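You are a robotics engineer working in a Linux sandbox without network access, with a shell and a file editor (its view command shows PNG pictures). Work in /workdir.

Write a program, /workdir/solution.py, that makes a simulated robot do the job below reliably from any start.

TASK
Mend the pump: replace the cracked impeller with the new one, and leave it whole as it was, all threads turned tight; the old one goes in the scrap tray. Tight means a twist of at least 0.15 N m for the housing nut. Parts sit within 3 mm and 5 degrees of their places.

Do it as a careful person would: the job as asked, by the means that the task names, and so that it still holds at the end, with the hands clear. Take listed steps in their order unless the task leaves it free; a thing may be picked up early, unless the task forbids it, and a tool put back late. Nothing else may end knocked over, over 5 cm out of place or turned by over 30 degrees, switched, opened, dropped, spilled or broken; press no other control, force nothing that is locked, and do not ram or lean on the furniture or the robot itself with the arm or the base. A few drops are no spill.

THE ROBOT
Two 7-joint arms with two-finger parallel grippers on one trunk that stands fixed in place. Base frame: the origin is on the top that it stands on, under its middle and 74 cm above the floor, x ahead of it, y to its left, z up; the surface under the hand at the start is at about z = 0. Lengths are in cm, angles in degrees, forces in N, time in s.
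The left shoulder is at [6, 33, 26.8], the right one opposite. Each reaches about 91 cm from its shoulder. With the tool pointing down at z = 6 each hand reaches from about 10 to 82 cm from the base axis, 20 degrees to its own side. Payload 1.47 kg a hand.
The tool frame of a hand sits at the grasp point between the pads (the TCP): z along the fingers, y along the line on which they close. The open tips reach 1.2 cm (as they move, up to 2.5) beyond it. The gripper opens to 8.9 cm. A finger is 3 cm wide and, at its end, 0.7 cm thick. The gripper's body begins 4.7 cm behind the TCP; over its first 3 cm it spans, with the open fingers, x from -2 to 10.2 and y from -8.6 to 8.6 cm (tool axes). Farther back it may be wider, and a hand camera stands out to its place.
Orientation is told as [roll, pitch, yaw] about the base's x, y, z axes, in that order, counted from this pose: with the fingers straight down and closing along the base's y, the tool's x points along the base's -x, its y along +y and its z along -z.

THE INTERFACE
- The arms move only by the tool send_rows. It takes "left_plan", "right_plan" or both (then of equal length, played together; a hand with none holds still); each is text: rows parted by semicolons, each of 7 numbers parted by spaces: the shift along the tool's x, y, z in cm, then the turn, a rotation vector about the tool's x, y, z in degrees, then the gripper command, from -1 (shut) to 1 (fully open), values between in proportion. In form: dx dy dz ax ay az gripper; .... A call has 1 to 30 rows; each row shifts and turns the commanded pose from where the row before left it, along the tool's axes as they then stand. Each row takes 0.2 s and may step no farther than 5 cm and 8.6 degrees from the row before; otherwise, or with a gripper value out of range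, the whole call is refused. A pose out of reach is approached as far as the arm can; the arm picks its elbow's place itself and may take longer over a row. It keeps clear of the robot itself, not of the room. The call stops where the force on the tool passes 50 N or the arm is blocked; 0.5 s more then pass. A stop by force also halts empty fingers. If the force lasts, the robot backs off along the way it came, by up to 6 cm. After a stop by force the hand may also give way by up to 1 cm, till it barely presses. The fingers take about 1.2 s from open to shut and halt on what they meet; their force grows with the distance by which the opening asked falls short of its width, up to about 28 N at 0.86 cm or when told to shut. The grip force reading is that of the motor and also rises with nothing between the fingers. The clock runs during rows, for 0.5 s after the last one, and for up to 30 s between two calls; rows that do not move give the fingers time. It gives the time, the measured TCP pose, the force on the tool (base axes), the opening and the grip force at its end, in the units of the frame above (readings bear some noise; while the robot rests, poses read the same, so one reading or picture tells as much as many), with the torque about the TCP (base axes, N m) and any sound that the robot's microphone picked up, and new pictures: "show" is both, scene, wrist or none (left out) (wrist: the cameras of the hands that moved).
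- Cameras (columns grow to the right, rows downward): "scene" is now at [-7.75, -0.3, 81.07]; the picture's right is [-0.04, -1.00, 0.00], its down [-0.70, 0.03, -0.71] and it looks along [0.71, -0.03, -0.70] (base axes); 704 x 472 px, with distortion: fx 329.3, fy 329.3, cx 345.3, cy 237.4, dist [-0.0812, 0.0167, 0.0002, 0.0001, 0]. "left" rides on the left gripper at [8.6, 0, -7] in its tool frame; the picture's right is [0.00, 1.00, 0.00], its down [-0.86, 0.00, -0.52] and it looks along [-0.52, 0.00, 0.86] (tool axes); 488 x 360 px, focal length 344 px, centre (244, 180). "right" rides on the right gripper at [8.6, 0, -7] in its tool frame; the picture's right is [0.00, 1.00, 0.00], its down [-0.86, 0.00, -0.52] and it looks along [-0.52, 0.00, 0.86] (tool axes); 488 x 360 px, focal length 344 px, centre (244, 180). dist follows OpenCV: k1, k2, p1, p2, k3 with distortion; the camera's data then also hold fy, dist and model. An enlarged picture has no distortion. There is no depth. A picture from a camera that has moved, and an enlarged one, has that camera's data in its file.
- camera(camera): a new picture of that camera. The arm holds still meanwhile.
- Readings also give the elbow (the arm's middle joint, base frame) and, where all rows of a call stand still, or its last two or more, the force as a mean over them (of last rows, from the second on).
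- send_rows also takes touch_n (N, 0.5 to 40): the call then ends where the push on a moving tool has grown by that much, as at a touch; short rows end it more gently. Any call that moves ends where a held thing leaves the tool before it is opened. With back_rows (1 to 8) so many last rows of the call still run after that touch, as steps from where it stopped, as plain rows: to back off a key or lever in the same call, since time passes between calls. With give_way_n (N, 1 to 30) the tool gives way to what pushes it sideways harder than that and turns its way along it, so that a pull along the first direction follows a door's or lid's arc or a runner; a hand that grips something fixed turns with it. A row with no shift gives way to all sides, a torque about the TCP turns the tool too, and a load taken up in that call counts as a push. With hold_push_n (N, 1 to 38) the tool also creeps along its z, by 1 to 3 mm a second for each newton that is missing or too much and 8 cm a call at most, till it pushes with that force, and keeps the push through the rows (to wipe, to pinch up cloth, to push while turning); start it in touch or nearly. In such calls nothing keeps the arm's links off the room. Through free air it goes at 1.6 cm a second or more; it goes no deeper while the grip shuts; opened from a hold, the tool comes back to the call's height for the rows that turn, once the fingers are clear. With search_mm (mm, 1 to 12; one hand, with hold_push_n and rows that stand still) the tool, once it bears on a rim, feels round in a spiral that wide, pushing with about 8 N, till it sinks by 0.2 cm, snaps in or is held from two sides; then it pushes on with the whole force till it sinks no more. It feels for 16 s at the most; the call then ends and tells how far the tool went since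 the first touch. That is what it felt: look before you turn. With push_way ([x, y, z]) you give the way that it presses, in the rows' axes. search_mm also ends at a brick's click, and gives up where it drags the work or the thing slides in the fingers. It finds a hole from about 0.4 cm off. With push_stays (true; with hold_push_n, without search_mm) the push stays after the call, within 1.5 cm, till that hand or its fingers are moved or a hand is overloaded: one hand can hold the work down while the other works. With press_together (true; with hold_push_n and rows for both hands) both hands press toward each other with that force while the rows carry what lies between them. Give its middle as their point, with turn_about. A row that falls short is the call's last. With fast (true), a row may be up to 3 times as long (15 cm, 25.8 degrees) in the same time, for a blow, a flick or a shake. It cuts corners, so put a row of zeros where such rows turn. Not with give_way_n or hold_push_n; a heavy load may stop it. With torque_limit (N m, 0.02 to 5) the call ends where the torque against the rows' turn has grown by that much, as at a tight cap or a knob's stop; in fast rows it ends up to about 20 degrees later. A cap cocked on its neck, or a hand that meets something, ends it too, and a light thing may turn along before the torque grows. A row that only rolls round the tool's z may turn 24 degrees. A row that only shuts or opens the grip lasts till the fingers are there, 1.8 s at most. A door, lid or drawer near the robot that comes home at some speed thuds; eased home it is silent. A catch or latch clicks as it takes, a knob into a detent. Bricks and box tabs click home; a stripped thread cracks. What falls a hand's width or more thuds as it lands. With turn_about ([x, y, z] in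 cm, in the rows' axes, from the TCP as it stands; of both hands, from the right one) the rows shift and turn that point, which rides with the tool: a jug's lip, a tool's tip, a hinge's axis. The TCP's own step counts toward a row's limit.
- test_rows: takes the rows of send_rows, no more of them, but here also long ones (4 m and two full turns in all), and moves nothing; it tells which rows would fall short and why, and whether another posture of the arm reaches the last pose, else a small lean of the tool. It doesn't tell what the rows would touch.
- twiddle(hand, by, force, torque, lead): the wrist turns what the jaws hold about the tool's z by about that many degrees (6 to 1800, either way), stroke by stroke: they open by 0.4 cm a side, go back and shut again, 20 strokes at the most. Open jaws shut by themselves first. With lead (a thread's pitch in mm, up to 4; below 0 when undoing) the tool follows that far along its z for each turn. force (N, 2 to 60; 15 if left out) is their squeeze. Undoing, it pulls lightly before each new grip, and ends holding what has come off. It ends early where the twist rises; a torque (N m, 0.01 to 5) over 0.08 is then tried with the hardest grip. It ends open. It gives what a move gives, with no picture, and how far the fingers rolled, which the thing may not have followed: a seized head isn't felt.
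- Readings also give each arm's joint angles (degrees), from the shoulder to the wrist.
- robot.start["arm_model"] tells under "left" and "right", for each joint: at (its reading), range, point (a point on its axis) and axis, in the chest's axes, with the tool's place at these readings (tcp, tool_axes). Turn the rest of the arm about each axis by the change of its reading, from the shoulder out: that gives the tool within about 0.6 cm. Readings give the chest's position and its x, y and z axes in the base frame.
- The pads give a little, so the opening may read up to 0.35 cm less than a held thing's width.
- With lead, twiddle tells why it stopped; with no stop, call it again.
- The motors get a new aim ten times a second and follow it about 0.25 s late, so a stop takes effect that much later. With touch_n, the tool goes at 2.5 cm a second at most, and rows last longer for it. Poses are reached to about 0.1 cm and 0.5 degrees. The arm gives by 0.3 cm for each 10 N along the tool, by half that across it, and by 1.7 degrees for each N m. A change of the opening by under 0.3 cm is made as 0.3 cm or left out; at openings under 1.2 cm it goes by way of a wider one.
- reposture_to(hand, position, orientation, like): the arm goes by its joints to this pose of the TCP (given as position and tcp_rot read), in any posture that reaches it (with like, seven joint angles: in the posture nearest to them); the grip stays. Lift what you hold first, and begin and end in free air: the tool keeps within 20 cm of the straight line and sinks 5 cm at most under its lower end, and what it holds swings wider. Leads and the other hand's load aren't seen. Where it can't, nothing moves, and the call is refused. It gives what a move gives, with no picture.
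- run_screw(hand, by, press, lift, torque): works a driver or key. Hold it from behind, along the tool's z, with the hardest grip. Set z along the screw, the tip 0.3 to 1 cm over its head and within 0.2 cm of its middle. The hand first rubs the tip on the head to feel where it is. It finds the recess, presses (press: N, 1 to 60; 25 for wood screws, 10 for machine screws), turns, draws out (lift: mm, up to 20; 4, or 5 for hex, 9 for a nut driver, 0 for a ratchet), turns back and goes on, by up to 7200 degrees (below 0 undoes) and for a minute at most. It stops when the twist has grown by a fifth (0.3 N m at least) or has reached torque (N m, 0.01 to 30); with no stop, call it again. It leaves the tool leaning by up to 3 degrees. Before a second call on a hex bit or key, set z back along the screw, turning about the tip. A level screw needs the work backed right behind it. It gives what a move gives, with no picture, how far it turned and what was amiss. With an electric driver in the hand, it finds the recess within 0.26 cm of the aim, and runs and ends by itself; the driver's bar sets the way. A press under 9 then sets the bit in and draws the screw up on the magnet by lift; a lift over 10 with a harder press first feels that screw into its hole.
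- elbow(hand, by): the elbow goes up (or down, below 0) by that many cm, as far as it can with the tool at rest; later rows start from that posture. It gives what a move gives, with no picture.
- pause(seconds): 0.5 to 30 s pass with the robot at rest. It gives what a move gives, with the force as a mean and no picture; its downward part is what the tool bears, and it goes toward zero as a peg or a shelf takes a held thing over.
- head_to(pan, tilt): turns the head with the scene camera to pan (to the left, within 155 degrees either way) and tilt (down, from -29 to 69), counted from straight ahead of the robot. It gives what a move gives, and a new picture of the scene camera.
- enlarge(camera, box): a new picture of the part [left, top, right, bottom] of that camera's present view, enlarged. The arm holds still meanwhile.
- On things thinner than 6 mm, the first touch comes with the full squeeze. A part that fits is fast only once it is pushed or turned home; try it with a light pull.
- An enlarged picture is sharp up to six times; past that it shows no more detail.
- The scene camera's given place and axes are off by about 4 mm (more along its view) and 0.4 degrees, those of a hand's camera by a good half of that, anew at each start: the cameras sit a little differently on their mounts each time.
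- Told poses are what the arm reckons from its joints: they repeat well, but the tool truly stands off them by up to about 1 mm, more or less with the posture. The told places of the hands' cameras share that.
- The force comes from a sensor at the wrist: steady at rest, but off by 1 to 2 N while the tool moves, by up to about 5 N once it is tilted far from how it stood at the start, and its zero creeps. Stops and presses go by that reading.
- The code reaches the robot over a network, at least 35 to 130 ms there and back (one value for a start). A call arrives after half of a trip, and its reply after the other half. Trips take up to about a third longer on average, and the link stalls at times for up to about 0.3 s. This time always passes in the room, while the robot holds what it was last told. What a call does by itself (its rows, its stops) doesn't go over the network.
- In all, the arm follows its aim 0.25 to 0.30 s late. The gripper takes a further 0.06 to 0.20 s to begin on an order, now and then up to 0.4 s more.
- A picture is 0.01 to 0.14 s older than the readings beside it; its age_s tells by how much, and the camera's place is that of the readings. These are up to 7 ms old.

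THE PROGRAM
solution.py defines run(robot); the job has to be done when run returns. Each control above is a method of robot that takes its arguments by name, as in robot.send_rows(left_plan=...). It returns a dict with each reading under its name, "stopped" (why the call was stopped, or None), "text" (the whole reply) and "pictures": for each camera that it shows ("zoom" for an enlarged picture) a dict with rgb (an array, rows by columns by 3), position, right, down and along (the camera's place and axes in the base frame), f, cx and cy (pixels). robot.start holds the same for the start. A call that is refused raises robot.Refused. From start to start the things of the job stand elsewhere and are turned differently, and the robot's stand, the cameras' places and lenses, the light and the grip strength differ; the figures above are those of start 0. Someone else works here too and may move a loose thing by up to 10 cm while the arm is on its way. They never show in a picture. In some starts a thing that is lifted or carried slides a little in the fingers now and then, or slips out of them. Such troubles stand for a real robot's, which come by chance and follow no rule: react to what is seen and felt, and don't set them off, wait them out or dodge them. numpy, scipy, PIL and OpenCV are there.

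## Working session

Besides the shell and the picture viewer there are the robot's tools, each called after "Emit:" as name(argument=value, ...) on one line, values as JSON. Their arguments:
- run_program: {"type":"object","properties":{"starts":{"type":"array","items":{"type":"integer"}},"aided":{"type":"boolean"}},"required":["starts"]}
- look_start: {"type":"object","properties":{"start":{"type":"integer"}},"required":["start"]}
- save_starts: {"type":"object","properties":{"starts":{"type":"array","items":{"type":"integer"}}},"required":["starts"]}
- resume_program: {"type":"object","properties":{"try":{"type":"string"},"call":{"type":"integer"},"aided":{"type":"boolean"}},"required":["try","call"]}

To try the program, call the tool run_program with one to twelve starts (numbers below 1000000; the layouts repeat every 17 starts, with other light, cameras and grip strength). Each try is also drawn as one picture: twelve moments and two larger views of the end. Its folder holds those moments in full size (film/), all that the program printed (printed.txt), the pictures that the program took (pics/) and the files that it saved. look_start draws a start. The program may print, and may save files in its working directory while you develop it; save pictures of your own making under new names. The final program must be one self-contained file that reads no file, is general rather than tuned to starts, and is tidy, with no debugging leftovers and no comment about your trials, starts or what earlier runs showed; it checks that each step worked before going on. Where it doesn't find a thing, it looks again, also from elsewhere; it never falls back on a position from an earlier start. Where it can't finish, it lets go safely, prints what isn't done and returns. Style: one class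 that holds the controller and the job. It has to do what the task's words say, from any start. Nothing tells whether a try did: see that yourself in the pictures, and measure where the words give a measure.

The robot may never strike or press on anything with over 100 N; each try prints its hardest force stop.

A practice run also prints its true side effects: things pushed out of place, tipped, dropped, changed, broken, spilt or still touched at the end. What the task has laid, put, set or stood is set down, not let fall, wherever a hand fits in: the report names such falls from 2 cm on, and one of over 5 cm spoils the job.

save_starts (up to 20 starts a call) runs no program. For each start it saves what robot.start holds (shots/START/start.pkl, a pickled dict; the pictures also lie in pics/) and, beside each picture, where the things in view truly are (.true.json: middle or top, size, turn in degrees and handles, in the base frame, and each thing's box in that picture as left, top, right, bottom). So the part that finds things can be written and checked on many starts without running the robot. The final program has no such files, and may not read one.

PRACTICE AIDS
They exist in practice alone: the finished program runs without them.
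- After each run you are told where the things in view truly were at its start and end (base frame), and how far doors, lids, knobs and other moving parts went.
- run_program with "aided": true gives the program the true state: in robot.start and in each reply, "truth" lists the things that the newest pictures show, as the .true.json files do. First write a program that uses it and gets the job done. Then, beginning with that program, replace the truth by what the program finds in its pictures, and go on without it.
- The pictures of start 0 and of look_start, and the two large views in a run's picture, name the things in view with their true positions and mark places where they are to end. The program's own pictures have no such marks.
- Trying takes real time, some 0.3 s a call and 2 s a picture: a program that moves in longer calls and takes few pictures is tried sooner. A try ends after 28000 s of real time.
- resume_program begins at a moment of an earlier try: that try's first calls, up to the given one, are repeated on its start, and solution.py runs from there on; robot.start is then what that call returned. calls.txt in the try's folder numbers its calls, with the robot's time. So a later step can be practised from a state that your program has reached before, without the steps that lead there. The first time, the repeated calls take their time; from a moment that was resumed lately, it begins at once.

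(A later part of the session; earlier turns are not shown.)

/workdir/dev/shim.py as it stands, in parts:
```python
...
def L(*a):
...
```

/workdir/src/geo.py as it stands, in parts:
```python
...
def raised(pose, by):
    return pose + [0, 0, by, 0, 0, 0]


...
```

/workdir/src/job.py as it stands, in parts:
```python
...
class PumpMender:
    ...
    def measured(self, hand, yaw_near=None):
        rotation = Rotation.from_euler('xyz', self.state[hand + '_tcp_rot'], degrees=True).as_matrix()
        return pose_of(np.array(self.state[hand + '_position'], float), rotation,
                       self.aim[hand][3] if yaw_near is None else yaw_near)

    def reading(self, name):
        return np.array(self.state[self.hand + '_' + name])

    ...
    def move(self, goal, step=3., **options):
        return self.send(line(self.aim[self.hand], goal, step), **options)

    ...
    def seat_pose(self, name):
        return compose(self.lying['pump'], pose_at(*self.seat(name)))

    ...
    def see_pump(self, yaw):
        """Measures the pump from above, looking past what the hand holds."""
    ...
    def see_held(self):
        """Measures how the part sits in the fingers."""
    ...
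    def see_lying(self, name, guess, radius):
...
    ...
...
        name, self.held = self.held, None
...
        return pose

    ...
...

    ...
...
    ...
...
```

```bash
        """Measures a loose part near the guess; tells whether it is there."""
        part = kind(name)
        view = self.look(backed(guess, part['height'] / 2)[:3], part['radius'] + radius + .5)
        pose, quality = self.match(view, name, guess, radius)
        if 'impeller' in name:
            leans = [guess[4:]] + [*(17 * heading(np.arange(0, 360, 60)))] * (quality < .85)
            pose, quality = max((self.match(view, name, pose_at(guess, guess[2], guess[3], lean), radius, free=ALL)
                                 for lean in leans), key=lambda found: found[1])
        if quality > .7:
            self.lying[name] = pose
        return quality > .7

    def find(self, name):
        """Finds a loose part with the nearer hand: where it was, else wherever its colour shows."""
        def places():
            if name in self.lying:
                yield self.lying.pop(name)
            self.survey()
            yield from self.sightings(self.scene, name)[:3]

        for place in places():
            self.use(min(SIDE, key=lambda hand: (hand != self.worker) * 3 + strain(
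                hand, pose_at(place, 10, middle_yaw(hand, place)))))
            guess = pose_at(place, self.ground_at(place))
            self.opening[self.hand] = 8.9
            self.hover(name, guess)
            if self.see_lying(name, guess, 3):
                return
        raise LookupError('the %s is not in sight' % name)

    # ---- taking and putting

    def close_on(self, name, goal, pose):
        """Lowers the open hand round the part, which has that pose, and grips it."""
        clear = self.move(backed(goal, .3), 1.5, touch_n=6) and self.move(goal, .3, touch_n=6)
        if not clear or abs(self.grip(0) - kind(name)['width']) > .35:
            self.grip(kind(name)['opening'])
            self.move(backed(goal, 5))
            raise LookupError('the fingers missed the %s' % name)
        self.held, self.grasp = name, compose(inverse(self.measured(self.hand)), pose)
        self.grasp[1] = 0

    def pick_up(self, name):
        self.find(name)
        part, pose = kind(name), self.lying[name]
        grips = [compose(pose, pose_at((0, 0), part['grip'], yaw)) for yaw in range(0, 360, part['period'] or 20)]
        goal = self.choose([leaned(self.hand, grip, by, backed(pose, part['height'] / 2)[:3])
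                            for grip in grips for by in (0, 10, 20)], name)
        self.opening[self.hand] = part['opening']
        self.go(backed(goal, 5))
        if not self.see_lying(name, pose, 1) or apart(self.lying[name], pose) > 1:
            raise LookupError('the %s has been moved' % name)
        goal += np.r_[self.lying[name][:3] - pose[:3], 0, 0, 0]
        self.go(backed(goal, 3))
        self.close_on(name, goal, self.lying[name])
        del self.lying[name]
        self.move(raised(goal, 3), 1)

    def let_go(self, opening):
        name, self.held = self.held, None
        pose = compose(self.measured(self.hand), self.grasp)
        self.grip(opening)
        self.move(backed(self.aim[self.hand], 4), 1.5)
        return pose

    def set_down(self, places):
        """Stands the held part on the best of the places that the hand can reach."""
        name, part = self.held, kind(self.held)
        self.see_held()
        holds = [compose(pose_at(place, place[2], yaw), inverse(self.grasp))
                 for place in places for yaw in range(0, 360, 30)]
        goal = self.choose([raised(leaned(self.hand, hold, by, compose(hold, self.grasp)[:3]),
                                   part['radius'] * np.sin(np.radians(by)))
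                            for hold in holds for by in ((0, 10, 20, 30) if 'impeller' in name else (0,))], name)
        self.go(raised(goal, 2.5))
        if not self.move(raised(goal, .5), .5, touch_n=2.5) or self.move(raised(goal, -1.2), .1, touch_n=2):
            if abs(self.aim[self.hand][2] - goal[2]) > 1:
                self.move(raised(goal, 4))
                raise LookupError('the place for the %s is not as it was seen' % name)
        self.lying[name] = self.let_go(part['width'] + 1.3)

    def set_aside(self):
        self.set_down(self.free_spots(self.held)[:3])

    # ---- taking the pump apart

    def reach_for_fitted(self, name, yaw, opening):
        """Grips a part where it sits on the pump."""
        self.opening[self.hand] = opening
        self.see_pump(yaw)
        seat = self.seat_pose(name)
        goal = pose_at(seat, seat[2] + kind(name)['grip'], yaw)
        self.go(raised(goal, 3.5))
        self.close_on(name, goal, seat)

    def pump_yaw(self, period):
        """The hand's easiest yaw that lines up with the pump's, give or take whole periods."""
        pump, middle = self.lying['pump'], middle_yaw(self.hand, self.lying['pump'])
        return nearest(pump[3], np.clip(self.aim[self.hand][3], middle - 150 + period / 2,
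                                        middle + 150 - period / 2), period)

    def regrip(self, by, rise):
        """Opens the fingers round a nut, turns them back and grips it anew."""
        name, self.held = self.held, None
        self.grip(3.2)
        start = self.aim[self.hand]
        self.roll(by)
        self.move(raised(self.aim[self.hand], rise))
        self.held = name
        self.grip(0)

    def unscrew(self, name):
        self.use(self.worker)
        self.reach_for_fitted(name, middle_yaw(self.hand, self.seat_pose(name)) - STROKE / 2, 3.4)
        for stroke in range(1, 13):
            self.roll(STROKE)
            start = self.aim[self.hand]
            if stroke >= 7 and self.move(raised(start, 1.2), .15, touch_n=6):
                self.fitted.remove(name)
                return
            self.move(start)
            self.regrip(-STROKE, PITCH * STROKE / 360)
        raise RuntimeError('the %s does not come off' % name)

    def lift_housing(self):
        self.use(self.worker)
        self.reach_for_fitted('housing', self.pump_yaw(120), kind('housing')['opening'])
        if not self.move(raised(self.aim[self.hand], 3), .4, touch_n=15):
            raise RuntimeError('the housing does not come off')
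        self.fitted.remove('housing')

    def pull_impeller(self):
        self.use(self.worker)
        self.reach_for_fitted('old impeller', self.pump_yaw(180), 6.4)
        for _ in range(10):
            self.move(raised(self.aim[self.hand], .4), .2)
        self.fitted.remove('old impeller')

    def scrap(self):
        tray = self.lying['tray']
        self.set_down([tray[:3] + .4 * UP])

    # ---- putting it together

    def offer_up(self, yaw, entry):
        """Brings the held part in line over its seat, with its foot at that height over it."""
        name = self.held
        self.see_pump(yaw)
        for height in (entry + 1.2, entry):
            self.see_held()
            target = raised(self.seat_pose(name), height)
            target[3] = nearest(target[3], yaw + self.grasp[3], 120) if name == 'housing' else yaw + self.grasp[3]
            goal = wound(self.hand, compose(target, inverse(self.grasp)))
            self.go(goal)
        return goal

    def foot_height(self):
        """How high the held part's foot is over its seat."""
        return compose(self.measured(self.hand), self.grasp)[2] - self.seat_pose(self.held)[2]

    def fetch(self, name):
        self.pick_up(name)
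        if self.hand != self.worker or tilt(self.grasp) > 5:
            self.set_aside()
            self.pick_up(name)

    def fit_impeller(self):
        name = 'new impeller'
        self.fetch(name)
        goal = self.offer_up(self.pump_yaw(180), 2.5)
        self.move(raised(goal, -2.5), .1, touch_n=4)
        if self.foot_height() > 1.7:
            raise RuntimeError('the impeller misses the shaft')
        for _ in range(10):
            self.move(raised(self.aim[self.hand], -.3), .15)
            if self.reading('wrist_force')[2] > 38:
                break
        self.fitted.add(name)
        self.let_go(6.4)

    def fit_housing(self):
        self.fetch('housing')
        goal = self.offer_up(self.pump_yaw(120), 2.8)
        self.move(raised(goal, -3.3), .1, touch_n=4)
        if self.foot_height() > .3:
            raise RuntimeError('the housing does not go home')
        self.fitted.add('housing')
        self.let_go(4.4)

    def screw_on(self, name):
        self.fetch(name)
        goal = self.offer_up(middle_yaw(self.hand, self.seat_pose(name)) + STROKE / 2, 1.7)
        self.move(raised(goal, -1.7), .1, touch_n=2)
        if self.foot_height() > .9:
            raise RuntimeError('the nut misses the stud')
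        for stroke in range(5):
            self.roll(-STROKE)
            self.regrip(STROKE, -PITCH * STROKE / 360)
        self.held = None
        self.fitted.add(name)
        for _ in range(3):
            roll = self.reading('joint angles')[6]
            reply = self.call('twiddle', hand=self.hand, by=900, lead=1, force=20, torque=.25)
            self.aim[self.hand] = self.measured(
                self.hand, self.aim[self.hand][3] + SIDE[self.hand] * (self.reading('joint angles')[6] - roll))
            if reply['stopped']:
                break
        self.grip(3.4)
        self.move(raised(self.aim[self.hand], 4))

    def get_ready(self):
        for hand in SIDE:
            self.hand = hand
            self.park()
        self.survey()
        self.spot_from_head('pump')
        self.spot_from_head('tray')
        for place in self.sightings(self.scene, 'new impeller')[:1]:
            self.lying['new impeller'] = pose_at(place, self.ground_at(place))
        self.worker = min(SIDE, key=lambda hand: max(
            abs(apart(self.lying[name], shoulder(hand)) - 48) for name in ('pump', 'tray')))
        self.use(self.worker)

    def steps(self):
        return [(self.get_ready,)] + [step for nut in NUTS for step in ((self.unscrew, nut), (self.set_aside,))] \
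            + [(self.lift_housing,), (self.set_aside,), (self.pull_impeller,), (self.scrap,),
               (self.fit_impeller,), (self.fit_housing,)] + [(self.screw_on, nut) for nut in NUTS] + [(self.park,)]

    def mend(self):
        for step, *arguments in self.steps():
            step(*arguments)


def run(robot):
    PumpMender(robot).mend()
E
sed -i 's/^STUDS = 4.6.*/&\nPITCH, STROKE = .1, 290/' src/shapes.py
cat > dev/shim.py <<'E'


# ================= development shim (not part of the final program)
import pickle, traceback, os, time
np.set_printoptions(precision=2, suppress=True, linewidth=200)
_log = open('log.txt', 'w'); _n = [0]; _pic = [0]
def L(*a):
    _log.write(' '.join(str(np.round(x, 3)) if isinstance(x, (float, np.floating)) else str(x) for x in a) + '\n'); _log.flush()
class Spy:
    def __init__(s, robot): s.r = robot; s.start = robot.start; s.Refused = robot.Refused; s.m = None; s.truth = robot.start.get('truth')
    def __getattr__(s, name):
        def f(**k):
            r = getattr(s.r, name)(**k); _n[0] += 1
            if r.get('truth'): s.truth = r['truth']
            if name in ('enlarge', 'camera'): return r
            h = k.get('hand') or ('left' if 'left_plan' in k else 'right')
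            skip = ('left_', 'right_', 'chest', 'head', 'clock', 'right joints', 'left joints')
            extra = [l[:230] for l in r['text'].split('\n') if l and not l.startswith(skip)]
            if name == 'test_rows':
                if 'short' in r['text']: L('   test', extra)
                return r
            o = {a: b for a, b in k.items() if 'plan' not in a and a != 'hand'}
            L('  ', _n[0], name[:4], r['clock'], h[0], r[h+'_position'], r[h+'_tcp_rot'], 'F', r[h+'_wrist_force'], 'Tz', r[h+'_wrist_torque'][2], 'w', r[h+'_width'], 'j7', r[h+'_joint angles'][6], o or '', extra or '')
            return r
        return f
def _wrap(name, show=False):
    f = getattr(PumpMender, name)
    def g(self, *a, **k):
        L('>', name, *[x for x in a if isinstance(x, (str, float, int))])
        r = f(self, *a, **k)
        if name == 'see_held': L('    grasp', self.grasp)
        if name == 'calibrate': L('    mount', self.mount[self.hand])
        if name == 'foot_height': L('    foot', float(r))
        if name == 'choose': L('    goal', r, 'cost', float(self.cost(r, a[1])))
        if name in ('offer_up',): L('    off', self.measured(self.hand) - self.aim[self.hand])
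        return r
    setattr(PumpMender, name, g)
for _name in vars(PumpMender).copy():
    if _name in 'see_held calibrate foot_height choose offer_up see_pump find pick_up set_down let_go survey'.split() + WATCH: _wrap(_name)
_match = PumpMender.match
def _m(self, view, name, guess, radius, *a, **k):
    t = time.time(); pose, q = _match(self, view, name, guess, radius, *a, **k)
    _pic[0] += 1
    L('    match', _pic[0], name, 'r', radius, pose, 'q %.2f' % q, 'moved', pose[:3]-guess[:3], '%.1fs' % (time.time()-t))
    keep = {a: b for a, b in view.items() if a not in ('image', 'rgb')}
    keep['jpg'] = cv2.imencode('.jpg', view['rgb'], [1, 97])[1]
    with open('fits.pkl', 'ab') as f: pickle.dump(dict(n=_pic[0], view=keep, name=name, shape=self.shape_of(name), guess=guess, pose=pose, q=q, radius=radius, grasp=self.grasp, held=self.held, hand=self.measured(self.hand) if self.hand else None), f)
    return pose, q
PumpMender.match = _m
def _save(m, k):
    d = {a: b for a, b in vars(m).items() if a not in ('robot', 'state', 'scene', 'grid')}
    d['lens'] = {h: ({a: b for a, b in v.items() if a not in ('image', 'rgb')}, p) for h, (v, p) in m.lens.items()}
    for a in ('board_room', 'free_room'):
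        if d[a] is not None: d[a] = np.packbits(d[a] > 0)
    pickle.dump(d, open('ck%02d.pkl' % k, 'wb'))
def run(robot):
    spy = Spy(robot)
    if RESUME:
        import base64, zlib
        m = PumpMender.__new__(PumpMender); vars(m).update(pickle.loads(zlib.decompress(base64.b64decode(RESUME))))
        m.robot, m.state, m.grid, m.scene = spy, dict(robot.start), ground(MAP_MIDDLE, BOARD_TOP, MAP_HALF, CELL), None
        for v, _ in m.lens.values(): v['rgb'] = np.zeros((360, 488, 3), np.uint8)
        n = len(m.grid)
        for a in ('board_room', 'free_room'): setattr(m, a, room_within(np.unpackbits(getattr(m, a))[:n*n].reshape(n, n)))
    else:
        m = PumpMender(spy)
    try:
        DRIVE(m)
    except Exception as e:
        L('EXC', traceback.format_exc()); print('EXC', repr(e), traceback.format_exc()[-300:] if not isinstance(e, (RuntimeError, LookupError)) or isinstance(e, (KeyError, IndexError)) else '')
    print('end', m.state['clock'])
def DRIVE(m):
    for k, (step, *a) in enumerate(m.steps()):
        if k < FIRST: continue
        if k > LAST: break
        L('== step', k, step.__name__, *a, 'call', _n[0], 'clock', m.state['clock']); _save(m, k)
        step(*a)
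E
cat > dev/build.py <<'E'
import sys, base64, zlib, argparse
p = argparse.ArgumentParser(); p.add_argument('--final', action='store_true'); p.add_argument('--ck'); p.add_argument('--first', type=int, default=0); p.add_argument('--last', type=int, default=99); p.add_argument('--extra'); p.add_argument('--watch', default='')
a = p.parse_args()
s = ''.join(open(f'/workdir/src/{f}.py').read() for f in ('geo', 'shapes', 'vision', 'job'))
if not a.final:
    s += '\nRESUME = %r\nFIRST, LAST = %d, %d\nWATCH = %r\n' % (base64.b64encode(zlib.compress(open(a.ck, 'rb').read())).decode() if a.ck else None, a.first, a.last, a.watch.split())
    s += open('/workdir/dev/shim.py').read()
    if a.extra: s += open(a.extra).read()
compile(s, 'solution.py', 'exec')
open('/workdir/solution.py', 'w').write(s)
E
cat > dev/t4.py <<'E'
from lib import *
import pickle
exec(open('/workdir/src/job.py').read())
class R: pass
for n in (0, 2, 4, 5, 10, 11, 13, 14, 15, 16):
    r = R(); r.start = pickle.load(open(f'/workdir/shots/{n}/start.pkl', 'rb'))
    r.camera = lambda camera: {'pictures': {'scene': load(f'/workdir/runs/011_start{n}/pics/004_scene.png')}}
    r.enlarge = lambda camera, box: {'pictures': {'zoom': load(f'/workdir/runs/011_start{n}/pics/005_zoom.png')}}
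    m = PumpMender(r); m.survey()
    T = json.load(open(f'/workdir/runs/011_start{n}/truth.json')); g = lambda nm: [x for x in T if x['name'] == nm][0]
    print(n, m.aim['left'][3].round(), m.aim['right'][3].round(), 'pump', g('water pump body')['centre'][:2], [p[:2].round(1).tolist() for p in m.sightings(m.scene, 'pump')], 'tray', g('scrap tray')['top'][:2], [p[:2].round(1).tolist() for p in m.sightings(m.scene, 'tray')], 'imp', g('impeller')['centre'][:2], [p[:2].round(1).tolist() for p in m.sightings(m.scene, 'new impeller')])
    p = m.sightings(m.scene, 'pump')[0]; t0 = time.time()
    print('    ', m.match(view_of(r.enlarge(0, 0)['pictures']['zoom']), 'pump', pose_at(p, .9), 7), time.time()-t0)
E
cd dev; python3 t4.py
```

```text
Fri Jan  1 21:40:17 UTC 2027
0 0.0 0.0 pump [60.0, -1.0] [[61.8, -1.1], [90.3, -4.3], [56.1, -18.1], [56.4, 12.0], [77.6, -7.5]] tray [81.5, -9.0] [[83.1, -9.1]] imp [75.0, 12.6] [[75.4, 12.3]]
     (array([ 60.648,  -1.027,   0.9  , -89.697,   0.   ,   0.   ]), 0.8465991316931982) 1.6449697017669678
2 0.0 -0.0 pump [26.0, 0.0] [[25.6, 0.1], [39.0, -13.5], [11.8, -4.4], [27.8, 21.6]] tray [34.0, 21.5] [[33.5, 21.7]] imp [7.3, 13.4] [[6.1, 12.9]]
     (array([25.163,  0.188,  0.9  ,  0.71 ,  0.   ,  0.   ]), 0.7189952904238619) 1.3994619846343994
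4 0.0 0.0 pump [60.0, -1.0] [[61.5, -0.9], [87.4, -5.3], [53.4, 12.2], [49.1, -18.1]] tray [81.5, -9.0] [[82.6, -9.0]] imp [75.5, 13.1] [[75.7, 12.8]]
     (array([ 60.435,  -0.894,   0.9  , -89.875,   0.   ,   0.   ]), 0.7821997105643994) 1.3106834888458252
5 0.0 0.0 pump [31.0, 0.0] [[31.4, -0.3], [47.4, -9.5], [32.5, -31.1]] tray [39.0, 21.5] [[39.5, 21.3]] imp [15.3, 15.0] [[14.9, 14.2]]
     (array([30.836, -0.217,  0.9  , -0.06 ,  0.   ,  0.   ]), 0.753495217071376) 1.5504419803619385
10 0.0 0.0 pump [31.0, -15.0] [[31.4, -15.8], [43.1, -19.1]] tray [35.4, 3.2] [[36.0, 2.7]] imp [16.1, -3.9] [[15.9, -4.3]]
     (array([ 30.856, -15.613,   0.9  ,  -0.164,   0.   ,   0.   ]), 0.9119669876203577) 1.4870736598968506
11 0.0 0.0 pump [60.0, -1.0] [[59.6, -0.8], [87.7, -4.9], [48.3, 12.2], [74.0, -8.3]] tray [81.5, -9.0] [[80.6, -8.8]] imp [69.4, 13.9] [[67.4, 13.7]]
     (array([ 58.663,  -0.811,   0.9  , -89.814,   0.   ,   0.   ]), 0.729121278140886) 1.4361798763275146
13 0.0 0.0 pump [31.0, -10.0] [[31.4, -10.7], [43.3, -18.3], [34.7, 9.3], [33.2, 20.4]] tray [39.0, 11.5] [[39.6, 11.0]] imp [12.7, 6.5] [[11.7, 5.8]]
     (array([ 30.834, -10.516,   0.9  ,   0.037,   0.   ,   0.   ]), 0.8953168044077136) 1.3915855884552002
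14 0.0 0.0 pump [26.0, -10.0] [[27.2, -10.7], [37.3, -16.7]] tray [29.9, 8.5] [[31.0, 8.0]] imp [9.4, 0.4] []
     (array([ 26.775, -10.491,   0.9  ,   0.176,   0.   ,   0.   ]), 0.7715877437325905) 1.3626070022583008
15 -0.0 0.0 pump [60.0, -1.0] [[60.8, -1.5], [88.4, -6.1], [50.3, 11.5], [48.6, -18.5], [74.8, -8.6]] tray [81.5, -9.0] [[81.8, -9.6]] imp [74.8, 12.5] [[74.1, 11.6]]
     (array([ 59.732,  -1.421,   0.9  , -89.954,   0.   ,   0.   ]), 0.7581462708182476) 1.3860208988189697
16 0.0 0.0 pump [26.0, -15.0] [[26.7, -15.2], [39.9, -23.3], [30.3, 16.2]] tray [34.0, 6.5] [[34.9, 6.5]] imp [22.3, -1.0] [[22.6, -1.0]]
     (array([ 26.213, -15.024,   0.9  ,   0.161,   0.   ,   0.   ]), 0.948843728100911) 1.3641455173492432
```

```bash
cd /workdir; python3 dev/build.py; wc solution.py
```

```text
 1073  6144 50959 solution.py
```

Emit:
run_program(starts=[9,0,3])

```text
start 9: the program ran to its end; ended at 451 s after 249 calls; force stops 0; side effects: seapump impeller is still touched; picture: runs/012_start9/film.png
truly, at the start (base frame, cm): impeller middle [26.0, 14.8, 2.0], turned 132.0 degrees; pump housing middle [32.2, -5.0, 9.9], turned -90.0 degrees; housing nut middle [35.6, -5.0, 11.5], turned -90.0 degrees; housing nut middle [28.7, -1.0, 11.5], turned -90.0 degrees; housing nut middle [28.7, -9.0, 11.5], turned -90.0 degrees; scrap tray top [39.0, 16.5, 1.3], turned -90.0 degrees; water pump leaflet middle [60.0, 21.0, 13.3], turned -92.0 degrees; scrap tray middle [39.0, 16.5, 2.3], turned -90.0 degrees; water pump body middle [31.0, -5.0, 6.4], turned -90.0 degrees; water pump kit board middle [33.0, -5.0, 0.5], turned -90.0 degrees; striped t-shirt middle [61.8, -18.0, 3.9], its own corners (two of the hem, then the upper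 outer ends) [[69.9, -18.5, 0.6], [62.3, -20.3, 0.5], [60.2, -8.2, 0.5], [67.9, -25.3, 0.7]], the middle of its top edge [52.8, -12.7, 0.5], 17% lying open; white washing basket middle [62.7, -17.0, 4.5], turned -90.0 degrees
truly, at the end (base frame, cm): impeller middle [30.9, -4.7, 10.4], turned 135.0 degrees; pump housing middle [29.1, -29.0, 3.3], turned -90.0 degrees; housing nut middle [32.0, -19.0, 1.9], turned -55.0 degrees; housing nut middle [24.1, -18.9, 1.9], turned 0.0 degrees; cracked impeller middle [37.8, 15.5, 2.4], turned -93.0 degrees; scrap tray top [39.0, 16.5, 1.3], turned -90.0 degrees; water pump body middle [30.9, -4.8, 6.4], turned -90.0 degrees; water pump kit board middle [33.0, -5.0, 0.5], turned -90.0 degrees; scrap tray middle [39.0, 16.5, 2.3], turned -90.0 degrees; striped t-shirt middle [61.8, -18.0, 3.9], its own corners (two of the hem, then the upper outer ends) [[69.9, -18.5, 0.6], [62.3, -20.3, 0.5], [60.2, -8.2, 0.5], [67.9, -25.3, 0.7]], the middle of its top edge [52.8, -12.7, 0.5], 17% lying open; white washing basket middle [62.7, -17.0, 4.5], turned -90.0 degrees; water pump leaflet middle [60.0, 21.0, 13.3], turned -92.0 degrees
EXC RuntimeError('the impeller misses the shaft') 
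end 450.6

start 0: the program ran to its end; ended at 489 s after 281 calls; force stops 0; side effects: seapump impeller is still touched; picture: runs/012_start0/film.png
truly, at the start (base frame, cm): impeller middle [75.0, 12.6, 1.9], turned -99.0 degrees; pump housing middle [60.0, -2.2, 9.9], turned -180.0 degrees; housing nut middle [60.0, -5.6, 11.5], turned -180.0 degrees; housing nut middle [64.0, 1.3, 11.5], turned -180.0 degrees; housing nut middle [56.0, 1.3, 11.5], turned -180.0 degrees; scrap tray top [81.5, -9.0, 1.3], turned 180.0 degrees; striped t-shirt middle [47.0, -31.8, 3.9], its own corners (two of the hem, then the upper outer ends) [[46.5, -39.9, 0.6], [44.7, -32.3, 0.5], [56.8, -30.2, 0.5], [39.7, -37.9, 0.7]], the middle of its top edge [52.3, -22.8, 0.5], 17% lying open; white washing basket middle [48.0, -32.7, 4.5], turned 180.0 degrees; water pump body middle [60.0, -1.0, 6.4], turned 180.0 degrees; water pump kit board middle [60.0, -3.0, 0.5], turned 180.0 degrees
truly, at the end (base frame, cm): impeller middle [59.5, -1.1, 10.6], turned 0.0 degrees; pump housing middle [36.0, -4.1, 3.3], turned -180.0 degrees; housing nut middle [60.0, -13.0, 1.9], turned -51.0 degrees; housing nut middle [46.2, 1.1, 1.9], turned 2.0 degrees; housing nut middle [46.0, -7.0, 1.9], turned -23.0 degrees; cracked impeller middle [82.8, -9.2, 2.4], turned 114.0 degrees; scrap tray top [81.5, -9.0, 1.3], turned -180.0 degrees; water pump body middle [59.7, -1.2, 6.4], turned -180.0 degrees; water pump kit board middle [60.0, -3.0, 0.5], turned -180.0 degrees; scrap tray middle [81.5, -9.0, 2.3], turned -180.0 degrees; striped t-shirt middle [47.0, -31.8, 3.9], its own corners (two of the hem, then the upper outer ends) [[46.5, -39.9, 0.6], [44.7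, -32.3, 0.5], [56.8, -30.2, 0.5], [39.7, -37.9, 0.7]], the middle of its top edge [52.3, -22.8, 0.5], 17% lying open; white washing basket middle [48.0, -32.7, 4.5], turned 180.0 degrees; water pump leaflet middle [94.1, -29.6, 13.3], turned 179.0 degrees
EXC RuntimeError('the impeller misses the shaft') 
end 489.0

start 3: the program ran to its end; ended at 29 s after 15 calls; force stops 0; side effects: none; picture: runs/012_start3/film.png
truly, at the start (base frame, cm): impeller middle [18.7, -7.6, 2.0], turned 93.0 degrees; pump housing middle [27.2, -20.0, 9.9], turned -90.0 degrees; housing nut middle [30.6, -20.0, 11.5], turned -90.0 degrees; housing nut middle [23.7, -16.0, 11.5], turned -90.0 degrees; housing nut middle [23.7, -24.0, 11.5], turned -90.0 degrees; scrap tray top [30.8, -2.4, 1.3], turned 5.0 degrees; water pump leaflet middle [55.2, 7.9, 13.3], turned -91.0 degrees; scrap tray middle [30.8, -2.4, 2.3], turned 5.0 degrees; water pump body middle [26.0, -20.0, 6.4], turned -90.0 degrees; water pump kit board middle [28.0, -20.0, 0.5], turned -90.0 degrees
truly, at the end (base frame, cm): impeller middle [18.7, -7.6, 2.0], turned 93.0 degrees; pump housing middle [27.2, -20.0, 9.9], turned -90.0 degrees; housing nut middle [30.6, -20.0, 11.5], turned -90.0 degrees; housing nut middle [23.7, -16.0, 11.5], turned -90.0 degrees; housing nut middle [23.7, -24.0, 11.5], turned -90.0 degrees; scrap tray top [30.8, -2.4, 1.3], turned 5.0 degrees; water pump body middle [26.0, -20.0, 6.4], turned -90.0 degrees; water pump kit board middle [28.0, -20.0, 0.5], turned -90.0 degrees; scrap tray middle [30.8, -2.4, 2.3], turned 5.0 degrees; striped t-shirt middle [56.9, -33.0, 3.9], its own corners (two of the hem, then the upper outer ends) [[64.9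, -33.4, 0.6], [57.3, -35.3, 0.5], [55.2, -23.2, 0.5], [62.9, -40.3, 0.7]], the middle of its top edge [47.8, -27.7, 0.5], 17% lying open; white washing basket middle [57.7, -32.0, 4.5], turned -90.0 degrees; water pump leaflet middle [55.2, 7.9, 13.3], turned -91.0 degrees
EXC LookupError('the left hand did not get through') 
end 28.9
```

```bash
cd /workdir; cat runs/012_start3/log.txt | cut -c1-260 | head -30; L=runs/012_start9/log.txt; sed -n '/== step 1 /,/== step 3 /p' $L | cut -c1-210 | awk 'NR<16 || NR>37'
```

```text
== step 0 get_ready call 0 clock 0.0
   1 send 5.6 l [25.3, 55.99, 33.01] [0.0, 0.2, 101.3] F [0.0, 0.2, 0.2] Tz 0.0 w 8.88 j7 -108.0  
   2 send 7.7 r [25.23, -55.97, 32.96] [0.2, 0.0, -9.9] F [-0.1, 0.2, 0.1] Tz -0.01 w 8.88 j7 134.2  
> survey
    match 1 pump r 7 [ 25.52 -19.76   0.9    0.45   0.     0.  ] q 0.65 moved [-0.49  0.12  0.  ] 1.3s
    match 2 tray r 7 [ 30.21  -2.26   0.9  -84.78   0.     0.  ] q 0.58 moved [-0.77  0.06  0.  ] 0.2s
> calibrate
   test ['left hand would fall short: row 22, 23, 24 (row 22: the arm would meet the other arm; short by 3.0 cm and 0.0 degrees; no clear posture reaches the last pose from here; it does with the tool turned by [-14.0, 6.0, 0.0] degrees abo']
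   8 send 16.2 l [23.12, -18.73, 20.03] [-0.1, -0.1, 155.0] F [0.0, 0.0, 0.2] Tz 0.0 w 8.88 j7 55.7  
   9 send 17.1 l [23.15, -18.72, 20.05] [0.0, -0.1, 155.0] F [0.1, 0.0, 0.1] Tz -0.01 w 8.88 j7 55.6  
    match 3 pump r 3 [ 26.13 -19.82   0.9    1.49   0.     0.  ] q 0.66 moved [ 0.62 -0.06  0.  ] 0.3s
   test ['left hand would fall short: row 3, 4, 5, 6, 7, 8, 9, 10, 11, 12, 13, 14, 15, 16, 17, 18, 19, 20, 21, 22, 23, 24 (row 3: the arm would meet the other arm; short by 0.2 cm and 6.0 degrees; another posture of the arm reaches the last']
   13 send 21.2 l [25.05, -22.07, 20.03] [-0.2, 0.0, -114.7] F [0.0, 0.2, -0.1] Tz 0.0 w 8.88 j7 142.4  
    match 4 pump r 3 [ 25.91 -19.82   0.9   -0.76   0.     0.  ] q 0.73 moved [-0.22  0.    0.  ] 0.3s
    mount [ 0.15 -0.04  0.33 -0.01 -0.07 -0.06]
== step 1 unscrew first nut call 14 clock 21.2
> see_pump -30.064
   15 send 28.9 l [27.67, -21.59, 21.85] [0.0, 0.2, 35.0] F [0.1, 0.2, 0.1] Tz 0.0 w 3.4 j7 -57.9  ['left hand out of reach, approached as far as the arm can: row 28 (row 28: the arm would meet the other arm; short by 0.1 cm and 8.0 degrees)']
EXC Traceback (most recent call last):
  File "solution.py", line 1064, in run
    DRIVE(m)
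    ~~~~~^^^
  File "solution.py", line 1073, in DRIVE
    step(*a)
    ~~~~^^^^
  File "solution.py", line 871, in unscrew
    self.reach_for_fitted(name, middle_yaw(self.hand, self.seat_pose(name)) - STROKE / 2, 3.4)
    ~~~~~~~~~~~~~~~~~~~~~^^^^^^^^^^^^^^^^^^^^^^^^^^^^^^^^^^^^^^^^^^^^^^^^^^^^^^^^^^^^^^^^^^^^^
  File "solution.py", line 847, in reach_for_fitted
    self.see_pump(yaw)
== step 1 unscrew first nut call 18 clock 36.5
> see_pump -17.09
   19 send 44.9 l [33.21, -6.14, 22.0] [-0.1, 0.1, 23.0] F [-0.3, -0.1, 0.0] Tz 0.0 w 3.4 j7 -101.4  
   20 send 47.2 l [33.76, -5.93, 22.08] [-0.1, 0.1, -17.3] F [0.0, 0.3, 0.1] Tz -0.01 w 3.4 j7 -142.4  
    match 7 pump r 2 [30.96 -4.98  0.9  -0.05  0.    0.  ] q 0.93 moved [-0.03  0.01  0.  ] 0.3s
   22 send 49.1 l [35.42, -5.05, 17.25] [-0.1, 0.1, -17.3] F [-0.5, -0.1, 0.2] Tz 0.0 w 3.4 j7 -143.9  
   23 send 51.1 l [35.39, -5.05, 14.02] [-0.1, 0.1, -17.3] F [-0.3, 0.3, 0.2] Tz 0.0 w 3.4 j7 -143.1 {'touch_n': 6} 
   24 send 52.1 l [35.4, -5.08, 13.72] [-0.1, 0.1, -17.3] F [-0.4, -0.2, 0.6] Tz 0.01 w 3.4 j7 -143.0 {'touch_n': 6} 
   25 send 53.4 l [35.44, -4.99, 13.72] [0.0, 0.1, -17.3] F [-0.3, 3.0, 0.8] Tz -0.01 w 2.21 j7 -143.1  
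   26 send 56.7 l [35.57, -4.86, 13.82] [0.2, 0.2, -86.8] F [-0.1, 3.9, 1.8] Tz -0.02 w 2.15 j7 145.2  
   27 send 57.6 l [35.57, -4.87, 13.82] [0.2, 0.2, -86.8] F [-0.2, 4.1, 1.9] Tz -0.01 w 2.15 j7 145.3  
   28 send 59.3 l [35.57, -4.87, 13.81] [0.3, 0.2, -86.7] F [-0.4, 0.1, 0.1] Tz 0.0 w 3.17 j7 145.4  
   29 send 62.6 l [35.44, -5.01, 13.73] [0.0, -0.1, -17.5] F [-0.5, -0.1, 0.2] Tz 0.0 w 3.17 j7 -141.7  
   30 send 63.4 l [35.43, -5.07, 13.86] [0.0, -0.1, -17.3] F [-0.4, 0.2, 0.2] Tz 0.0 w 3.17 j7 -141.4  
   31 send 64.7 l [35.46, -5.01, 13.86] [0.1, -0.1, -17.2] F [0.4, 2.7, 0.5] Tz 0.02 w 2.28 j7 -141.4  
   54 send 107.4 l [35.42, -5.09, 14.15] [0.1, -0.1, -17.4] F [-0.3, -0.3, -0.1] Tz 0.0 w 3.17 j7 -142.0  
   55 send 108.7 l [35.44, -5.04, 14.14] [0.2, -0.1, -17.4] F [0.1, 2.0, 0.5] Tz 0.0 w 2.28 j7 -142.0  
   56 send 112.0 l [35.54, -4.94, 14.23] [0.1, 0.0, -86.9] F [0.8, 2.3, 3.0] Tz -0.02 w 2.28 j7 145.8  
   57 send 112.8 l [35.55, -4.94, 14.23] [0.1, 0.0, -86.9] F [1.1, 2.3, 2.9] Tz 0.01 w 2.28 j7 145.7  
   58 send 114.1 l [35.41, -5.04, 14.14] [0.0, 0.0, -87.4] F [-0.4, 0.1, 0.3] Tz 0.0 w 3.2 j7 145.4  
   59 send 117.4 l [35.43, -5.07, 14.18] [-0.1, 0.0, -17.4] F [0.1, -0.1, 0.2] Tz 0.0 w 3.2 j7 -142.3  
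   60 send 118.2 l [35.45, -5.04, 14.26] [-0.1, 0.0, -17.1] F [-0.1, 0.2, 0.1] Tz 0.0 w 3.2 j7 -142.1  
   61 send 119.5 l [35.47, -5.01, 14.26] [-0.1, 0.0, -17.2] F [0.3, 1.6, 0.3] Tz -0.02 w 2.21 j7 -142.1  
   62 send 122.9 l [35.54, -5.01, 14.36] [0.0, 0.2, -87.1] F [1.5, 2.2, 2.6] Tz -0.03 w 2.15 j7 145.7  
   63 send 124.3 l [35.53, -5.01, 14.36] [0.0, 0.2, -86.9] F [3.1, -0.7, -0.2] Tz 0.02 w 2.15 j7 145.9 {'touch_n': 6} ["stopped in row 4 (left hand): the force on the tool changed by as much as was asked; the c
   64 send 125.2 l [35.53, -5.0, 14.36] [0.1, -0.2, -87.2] F [2.1, 1.0, 3.8] Tz 0.02 w 2.15 j7 145.3  
   65 send 126.9 l [35.52, -5.0, 14.35] [0.2, -0.2, -87.2] F [0.0, -0.2, 0.0] Tz 0.0 w 3.17 j7 145.4  
   66 send 130.2 l [35.48, -5.04, 14.14] [-0.2, 0.2, -17.6] F [-0.4, 0.0, 0.1] Tz 0.0 w 3.17 j7 -141.7  
   67 send 131.1 l [35.48, -5.0, 14.27] [-0.2, 0.1, -17.3] F [-0.2, 0.2, 0.1] Tz 0.0 w 3.17 j7 -141.5  
   68 send 132.6 l [35.47, -5.01, 14.26] [-0.2, 0.1, -17.8] F [-0.3, -0.1, 0.1] Tz 0.0 w 2.28 j7 -142.0  
   69 send 135.8 l [35.52, -4.99, 14.29] [0.0, 0.0, -87.2] F [0.8, 2.2, 0.7] Tz 0.0 w 2.28 j7 146.0  
   70 send 138.1 l [35.44, -5.07, 15.46] [0.0, -0.2, -87.5] F [-0.2, 0.1, -0.4] Tz -0.01 w 2.28 j7 145.6 {'touch_n': 6} 
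== step 2 set_aside call 70 clock 138.1
> set_down
> see_held
    match 8 first nut r 0.8 [ 35.46  -5.13  12.29 291.79   1.43   0.06] q 0.99 moved [ 0.01  0.07 -0.05] 0.0s
    grasp [ 0.04  0.01 -3.17 19.29  0.    1.63]
> choose first nut
    goal [ 43.96  -6.87   4.07 280.71  -1.6   -0.3 ] cost 0.275
   73 send 141.8 l [43.9, -7.03, 6.52] [-0.1, -2.0, -79.7] F [0.2, 0.2, -0.5] Tz 0.0 w 2.28 j7 145.6  
   74 send 143.3 l [43.85, -7.04, 4.46] [-0.2, -2.0, -79.7] F [0.2, 0.0, -0.5] Tz -0.01 w 2.28 j7 145.5 {'touch_n': 2.5} 
   75 send 145.5 l [43.86, -7.05, 4.01] [-0.1, -2.0, -79.7] F [-0.2, -0.2, 0.4] Tz 0.01 w 2.28 j7 145.5 {'touch_n': 2} ["stopped in row 8 (left hand): the force on the tool changed by as much as was asked; the 
> let_go 3.5
   76 send 146.8 l [43.85, -7.04, 4.0] [-0.1, -2.0, -79.7] F [-0.1, -0.3, 0.0] Tz 0.01 w 3.46 j7 145.5  
   77 send 148.1 l [43.82, -6.93, 7.98] [-0.1, -2.0, -79.7] F [0.1, 0.1, 0.5] Tz 0.0 w 3.46 j7 145.5  
== step 3 unscrew second nut call 77 clock 148.1
```

```bash
cd /workdir; L=runs/012_start9/log.txt; sed -n '/== step 9 /,/EXC/p' $L | cut -c1-200
```

```text
== step 9 pull_impeller call 208 clock 392.4
> see_pump 180.024
   209 send 395.9 l [28.05, -5.11, 22.07] [-0.4, -0.3, 179.9] F [-0.4, -0.1, 0.1] Tz 0.0 w 6.4 j7 56.6  
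    match 15 pump r 2 [31.01 -5.02  0.9   0.11  0.    0.  ] q 0.88 moved [0.02 0.03 0.  ] 0.1s
   211 send 398.0 l [31.06, -5.04, 13.72] [-0.1, -0.1, 179.9] F [-0.1, -0.2, 0.1] Tz 0.01 w 6.4 j7 59.8  
   212 send 400.0 l [30.99, -5.05, 10.52] [-0.1, -0.1, 179.9] F [-0.1, -0.4, 0.2] Tz 0.0 w 6.4 j7 62.6 {'touch_n': 6} 
   213 send 401.1 l [31.09, -5.04, 10.26] [-0.1, -0.1, 179.9] F [-0.2, -0.6, 0.5] Tz 0.01 w 6.4 j7 62.8 {'touch_n': 6} 
   214 send 403.1 l [31.0, -5.05, 10.22] [-0.1, -0.1, 179.8] F [-3.1, 0.6, 1.2] Tz 0.04 w 4.95 j7 62.8  
   215 send 404.3 l [31.0, -5.05, 10.23] [-0.1, -0.1, 179.8] F [-1.6, -2.8, -6.6] Tz 0.01 w 4.95 j7 62.7  
   216 send 405.6 l [30.98, -4.98, 10.26] [-0.1, -0.3, 179.8] F [0.6, -5.1, -14.9] Tz -0.01 w 4.95 j7 62.5  
   217 send 406.9 l [30.88, -4.77, 10.6] [-0.5, -0.4, 179.9] F [-1.5, 1.8, -18.0] Tz 0.0 w 4.95 j7 62.1  
   218 send 408.4 l [30.91, -4.8, 11.52] [-0.3, -0.3, 179.8] F [-2.2, 1.7, -16.6] Tz 0.0 w 4.95 j7 61.1  
   219 send 409.9 l [31.01, -5.1, 12.23] [-0.1, -0.1, 179.9] F [-0.1, 0.2, 0.7] Tz 0.0 w 4.95 j7 61.0  
   220 send 411.2 l [31.08, -5.07, 12.54] [-0.1, -0.1, 179.9] F [-0.2, -0.3, -0.3] Tz 0.0 w 4.95 j7 60.6  
   221 send 412.4 l [31.1, -5.07, 12.95] [-0.1, -0.1, 179.9] F [-0.4, -0.4, -0.5] Tz 0.0 w 4.95 j7 60.3  
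   222 send 413.7 l [31.07, -5.06, 13.33] [-0.1, -0.1, 179.9] F [-0.2, -0.3, -0.2] Tz -0.01 w 4.95 j7 60.0  
   223 send 415.0 l [31.08, -5.07, 13.76] [-0.1, -0.1, 179.9] F [-0.5, -0.4, -0.3] Tz 0.0 w 4.95 j7 59.7  
   224 send 416.3 l [31.06, -5.05, 14.06] [-0.1, -0.1, 179.8] F [-0.3, -0.1, -0.5] Tz 0.0 w 4.95 j7 59.4  
== step 10 scrap call 224 clock 416.3
> set_down
> see_held
    match 16 old impeller r 0.8 [31.02 -5.05 11.31  0.12  0.04  0.  ] q 0.99 moved [-0.05 -0.01 -0.03] 0.1s
    grasp [   0.04    0.01   -2.75 -179.68    0.06    0.1 ]
> choose old impeller
    goal [ 37.44  15.72   4.45 179.68  -4.76  -8.67] cost 1.789
   227 send 421.2 l [37.5, 15.74, 6.96] [4.5, 8.4, 179.8] F [-0.4, -0.2, -0.4] Tz 0.01 w 4.95 j7 23.2  
   228 send 422.7 l [37.48, 15.76, 4.96] [4.5, 8.4, 179.8] F [-0.6, -0.4, -0.4] Tz 0.02 w 4.95 j7 25.5 {'touch_n': 2.5} 
   229 send 425.0 l [37.49, 15.65, 4.38] [4.5, 8.4, 179.8] F [-0.1, -0.1, 0.4] Tz 0.01 w 4.95 j7 26.7 {'touch_n': 2} ["stopped in row 8 (left hand): the force on the tool changed by as much as was ask
> let_go 6.15
   230 send 426.2 l [37.49, 15.65, 4.37] [4.5, 8.4, 179.8] F [-0.2, -0.4, -0.1] Tz 0.01 w 6.17 j7 26.7  
   231 send 427.6 l [36.83, 16.08, 8.29] [4.5, 8.5, 179.7] F [-0.4, -0.2, -0.3] Tz 0.01 w 6.17 j7 21.7  
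== step 11 fit_impeller call 231 clock 427.6
> pick_up new impeller
> find new impeller
> choose new impeller
    goal [ 25.25  13.83  15.9  180.     0.     0.  ] cost 1.003
   233 send 430.2 l [25.17, 13.87, 15.91] [0.1, 0.3, -179.8] F [-0.5, -0.4, -0.3] Tz 0.01 w 8.84 j7 30.9  
    match 17 new impeller r 3 [25.97 14.81  0.9  -3.22  0.    0.  ] q 0.99 moved [0.72 0.97 0.  ] 0.1s
    match 18 new impeller r 3 [25.94 14.81  0.85 -3.28  0.22  0.41] q 0.99 moved [ 0.69  0.98 -0.05] 0.1s
> choose new impeller
    goal [ 25.96  14.8    3.5  176.72   0.22   0.41] cost 1.163
   236 send 432.2 l [25.88, 14.82, 8.45] [-0.2, -0.4, 176.8] F [-0.4, 0.0, 0.1] Tz 0.0 w 6.57 j7 26.5  
    match 19 new impeller r 1 [25.92 14.8   0.85 -3.25  0.22  0.41] q 1.00 moved [-0.03 -0.01  0.  ] 0.1s
    match 20 new impeller r 1 [25.94 14.8   0.89 -3.26  0.21  0.36] q 1.00 moved [-0.   -0.01  0.03] 0.1s
   238 send 433.9 l [25.9, 14.84, 6.5] [-0.2, -0.4, 176.8] F [-0.3, 0.0, 0.0] Tz 0.0 w 6.57 j7 26.8  
   239 send 435.7 l [25.9, 14.84, 3.77] [-0.3, -0.4, 176.8] F [-0.1, -0.2, 0.1] Tz 0.01 w 6.57 j7 28.1 {'touch_n': 6} 
   240 send 436.6 l [25.92, 14.81, 3.49] [-0.2, -0.4, 176.8] F [-0.2, -0.1, -0.2] Tz 0.0 w 6.57 j7 28.3 {'touch_n': 6} 
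   241 send 438.6 l [25.91, 14.81, 3.51] [-0.2, -0.4, 176.8] F [-0.6, -0.3, 0.4] Tz 0.01 w 4.95 j7 28.3  
   242 send 439.9 l [25.89, 14.82, 6.57] [-0.2, -0.3, 176.8] F [-0.2, -0.4, -0.8] Tz 0.01 w 4.95 j7 26.8  
> offer_up 180.106 2.5
> see_pump 180.106
   243 send 443.7 l [27.97, -4.91, 21.98] [0.4, 0.4, -179.8] F [-0.3, 0.0, 0.0] Tz 0.01 w 4.95 j7 55.8  
    match 21 pump r 2 [30.84 -4.77  0.9   0.06  0.    0.  ] q 0.81 moved [-0.16  0.25  0.  ] 0.2s
> see_held
    match 22 new impeller r 0.8 [28.05 -4.93 19.36  0.26 -0.52 -0.71] q 0.99 moved [ 0.01 -0.    0.01] 0.1s
    grasp [  -0.06    0.     -2.62 -179.94    0.12    0.31]
   246 send 446.4 l [30.78, -4.72, 13.8] [-0.2, -0.1, -179.7] F [0.3, -0.1, -0.3] Tz 0.0 w 4.95 j7 59.9  
> see_held
    match 23 new impeller r 0.8 [30.83 -4.72 11.19  0.25 -0.01 -0.18] q 0.99 moved [ 0.   -0.    0.01] 0.1s
    grasp [  -0.06    0.01   -2.61 -180.05    0.21    0.28]
   248 send 447.9 l [30.75, -4.67, 12.6] [-0.2, -0.1, -179.8] F [-0.4, -0.2, -0.2] Tz 0.0 w 4.95 j7 60.9  
    off [-0.04  0.1  -0.01  0.09 -0.01 -0.18]
   249 send 450.6 l [30.78, -4.77, 11.9] [-0.2, -0.1, -179.8] F [0.1, 0.0, 0.1] Tz 0.0 w 4.95 j7 61.7 {'touch_n': 4} ["stopped in row 10 (left hand): the force on the tool changed by as much as was as
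> foot_height
    foot 1.787
EXC Traceback (most recent call last):
```

```bash
cd /workdir; cat > /tmp/x.py <<'E'
def DRIVE(m):
    m.hand = 'left'; m.aim['left'] = m.measured('left', 180); m.opening['left'] = 0
    m.held = 'new impeller'; m.grasp = np.array([-0.06, 0.01, -2.61, -180.05, 0.21, 0.28]); m.lying['pump'] = np.array([30.84, -4.77, .9, .06, 0, 0]); del m.lying['new impeller']
    m.move(raised(m.aim['left'], -.5), .25)
    for i in range(14):
        m.move(raised(m.aim['left'], -.3), .15); m.foot_height()
        if m.reading('wrist_force')[2] > 38: break
    m.see_held(); m.foot_height()
    m.fitted.add('new impeller'); m.let_go(6.4)
    m.see_pump(180.); m.see_lying('new impeller', m.seat_pose('new impeller'), .5); del m.lying['new impeller']
    _save(m, 12); L('call', _n[0])
    m.fit_housing()
    _save(m, 13); L('call', _n[0])
    m.screw_on('first nut')
E
python3 dev/build.py --ck runs/012_start9/ck11.pkl --extra /tmp/x.py
```

```text
(no output)
```

Emit:
resume_program(try="012_start9", call=248)

```text
start 9: the program ran to its end; ended at 640 s after 88 calls; force stops 1, the hardest at 56 N; side effects: none; picture: runs/013_start9/film.png
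truly, at the start (base frame, cm): impeller middle [26.0, 14.8, 2.0], turned 132.0 degrees; pump housing middle [32.2, -5.0, 9.9], turned -90.0 degrees; housing nut middle [35.6, -5.0, 11.5], turned -90.0 degrees; housing nut middle [28.7, -1.0, 11.5], turned -90.0 degrees; housing nut middle [28.7, -9.0, 11.5], turned -90.0 degrees; scrap tray top [39.0, 16.5, 1.3], turned -90.0 degrees; water pump leaflet middle [60.0, 21.0, 13.3], turned -92.0 degrees; scrap tray middle [39.0, 16.5, 2.3], turned -90.0 degrees; water pump body middle [31.0, -5.0, 6.4], turned -90.0 degrees; water pump kit board middle [33.0, -5.0, 0.5], turned -90.0 degrees; striped t-shirt middle [61.8, -18.0, 3.9], its own corners (two of the hem, then the upper outer ends) [[69.9, -18.5, 0.6], [62.3, -20.3, 0.5], [60.2, -8.2, 0.5], [67.9, -25.3, 0.7]], the middle of its top edge [52.8, -12.7, 0.5], 17% lying open; white washing basket middle [62.7, -17.0, 4.5], turned -90.0 degrees
truly, at the end (base frame, cm): pump housing middle [32.1, -4.9, 9.9], turned -90.0 degrees; housing nut middle [35.5, -4.9, 11.5], turned -148.0 degrees; housing nut middle [32.0, -19.0, 1.9], turned -55.0 degrees; housing nut middle [24.0, -18.9, 1.9], turned 0.0 degrees; cracked impeller middle [37.8, 15.5, 2.4], turned -93.0 degrees; scrap tray top [39.0, 16.5, 1.3], turned -90.0 degrees; water pump body middle [30.9, -4.9, 6.4], turned -90.0 degrees; water pump kit board middle [33.0, -5.0, 0.5], turned -90.0 degrees; scrap tray middle [39.0, 16.5, 2.3], turned -90.0 degrees; striped t-shirt middle [61.8, -18.0, 3.9], its own corners (two of the hem, then the upper outer ends) [[69.9, -18.5, 0.6], [62.3, -20.3, 0.5], [60.2, -8.2, 0.5], [67.9, -25.3, 0.7]], the middle of its top edge [52.8, -12.7, 0.5], 17% lying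 open; white washing basket middle [62.7, -17.0, 4.5], turned -90.0 degrees; water pump leaflet middle [60.0, 21.0, 13.3], turned -92.0 degrees
end 639.6
```

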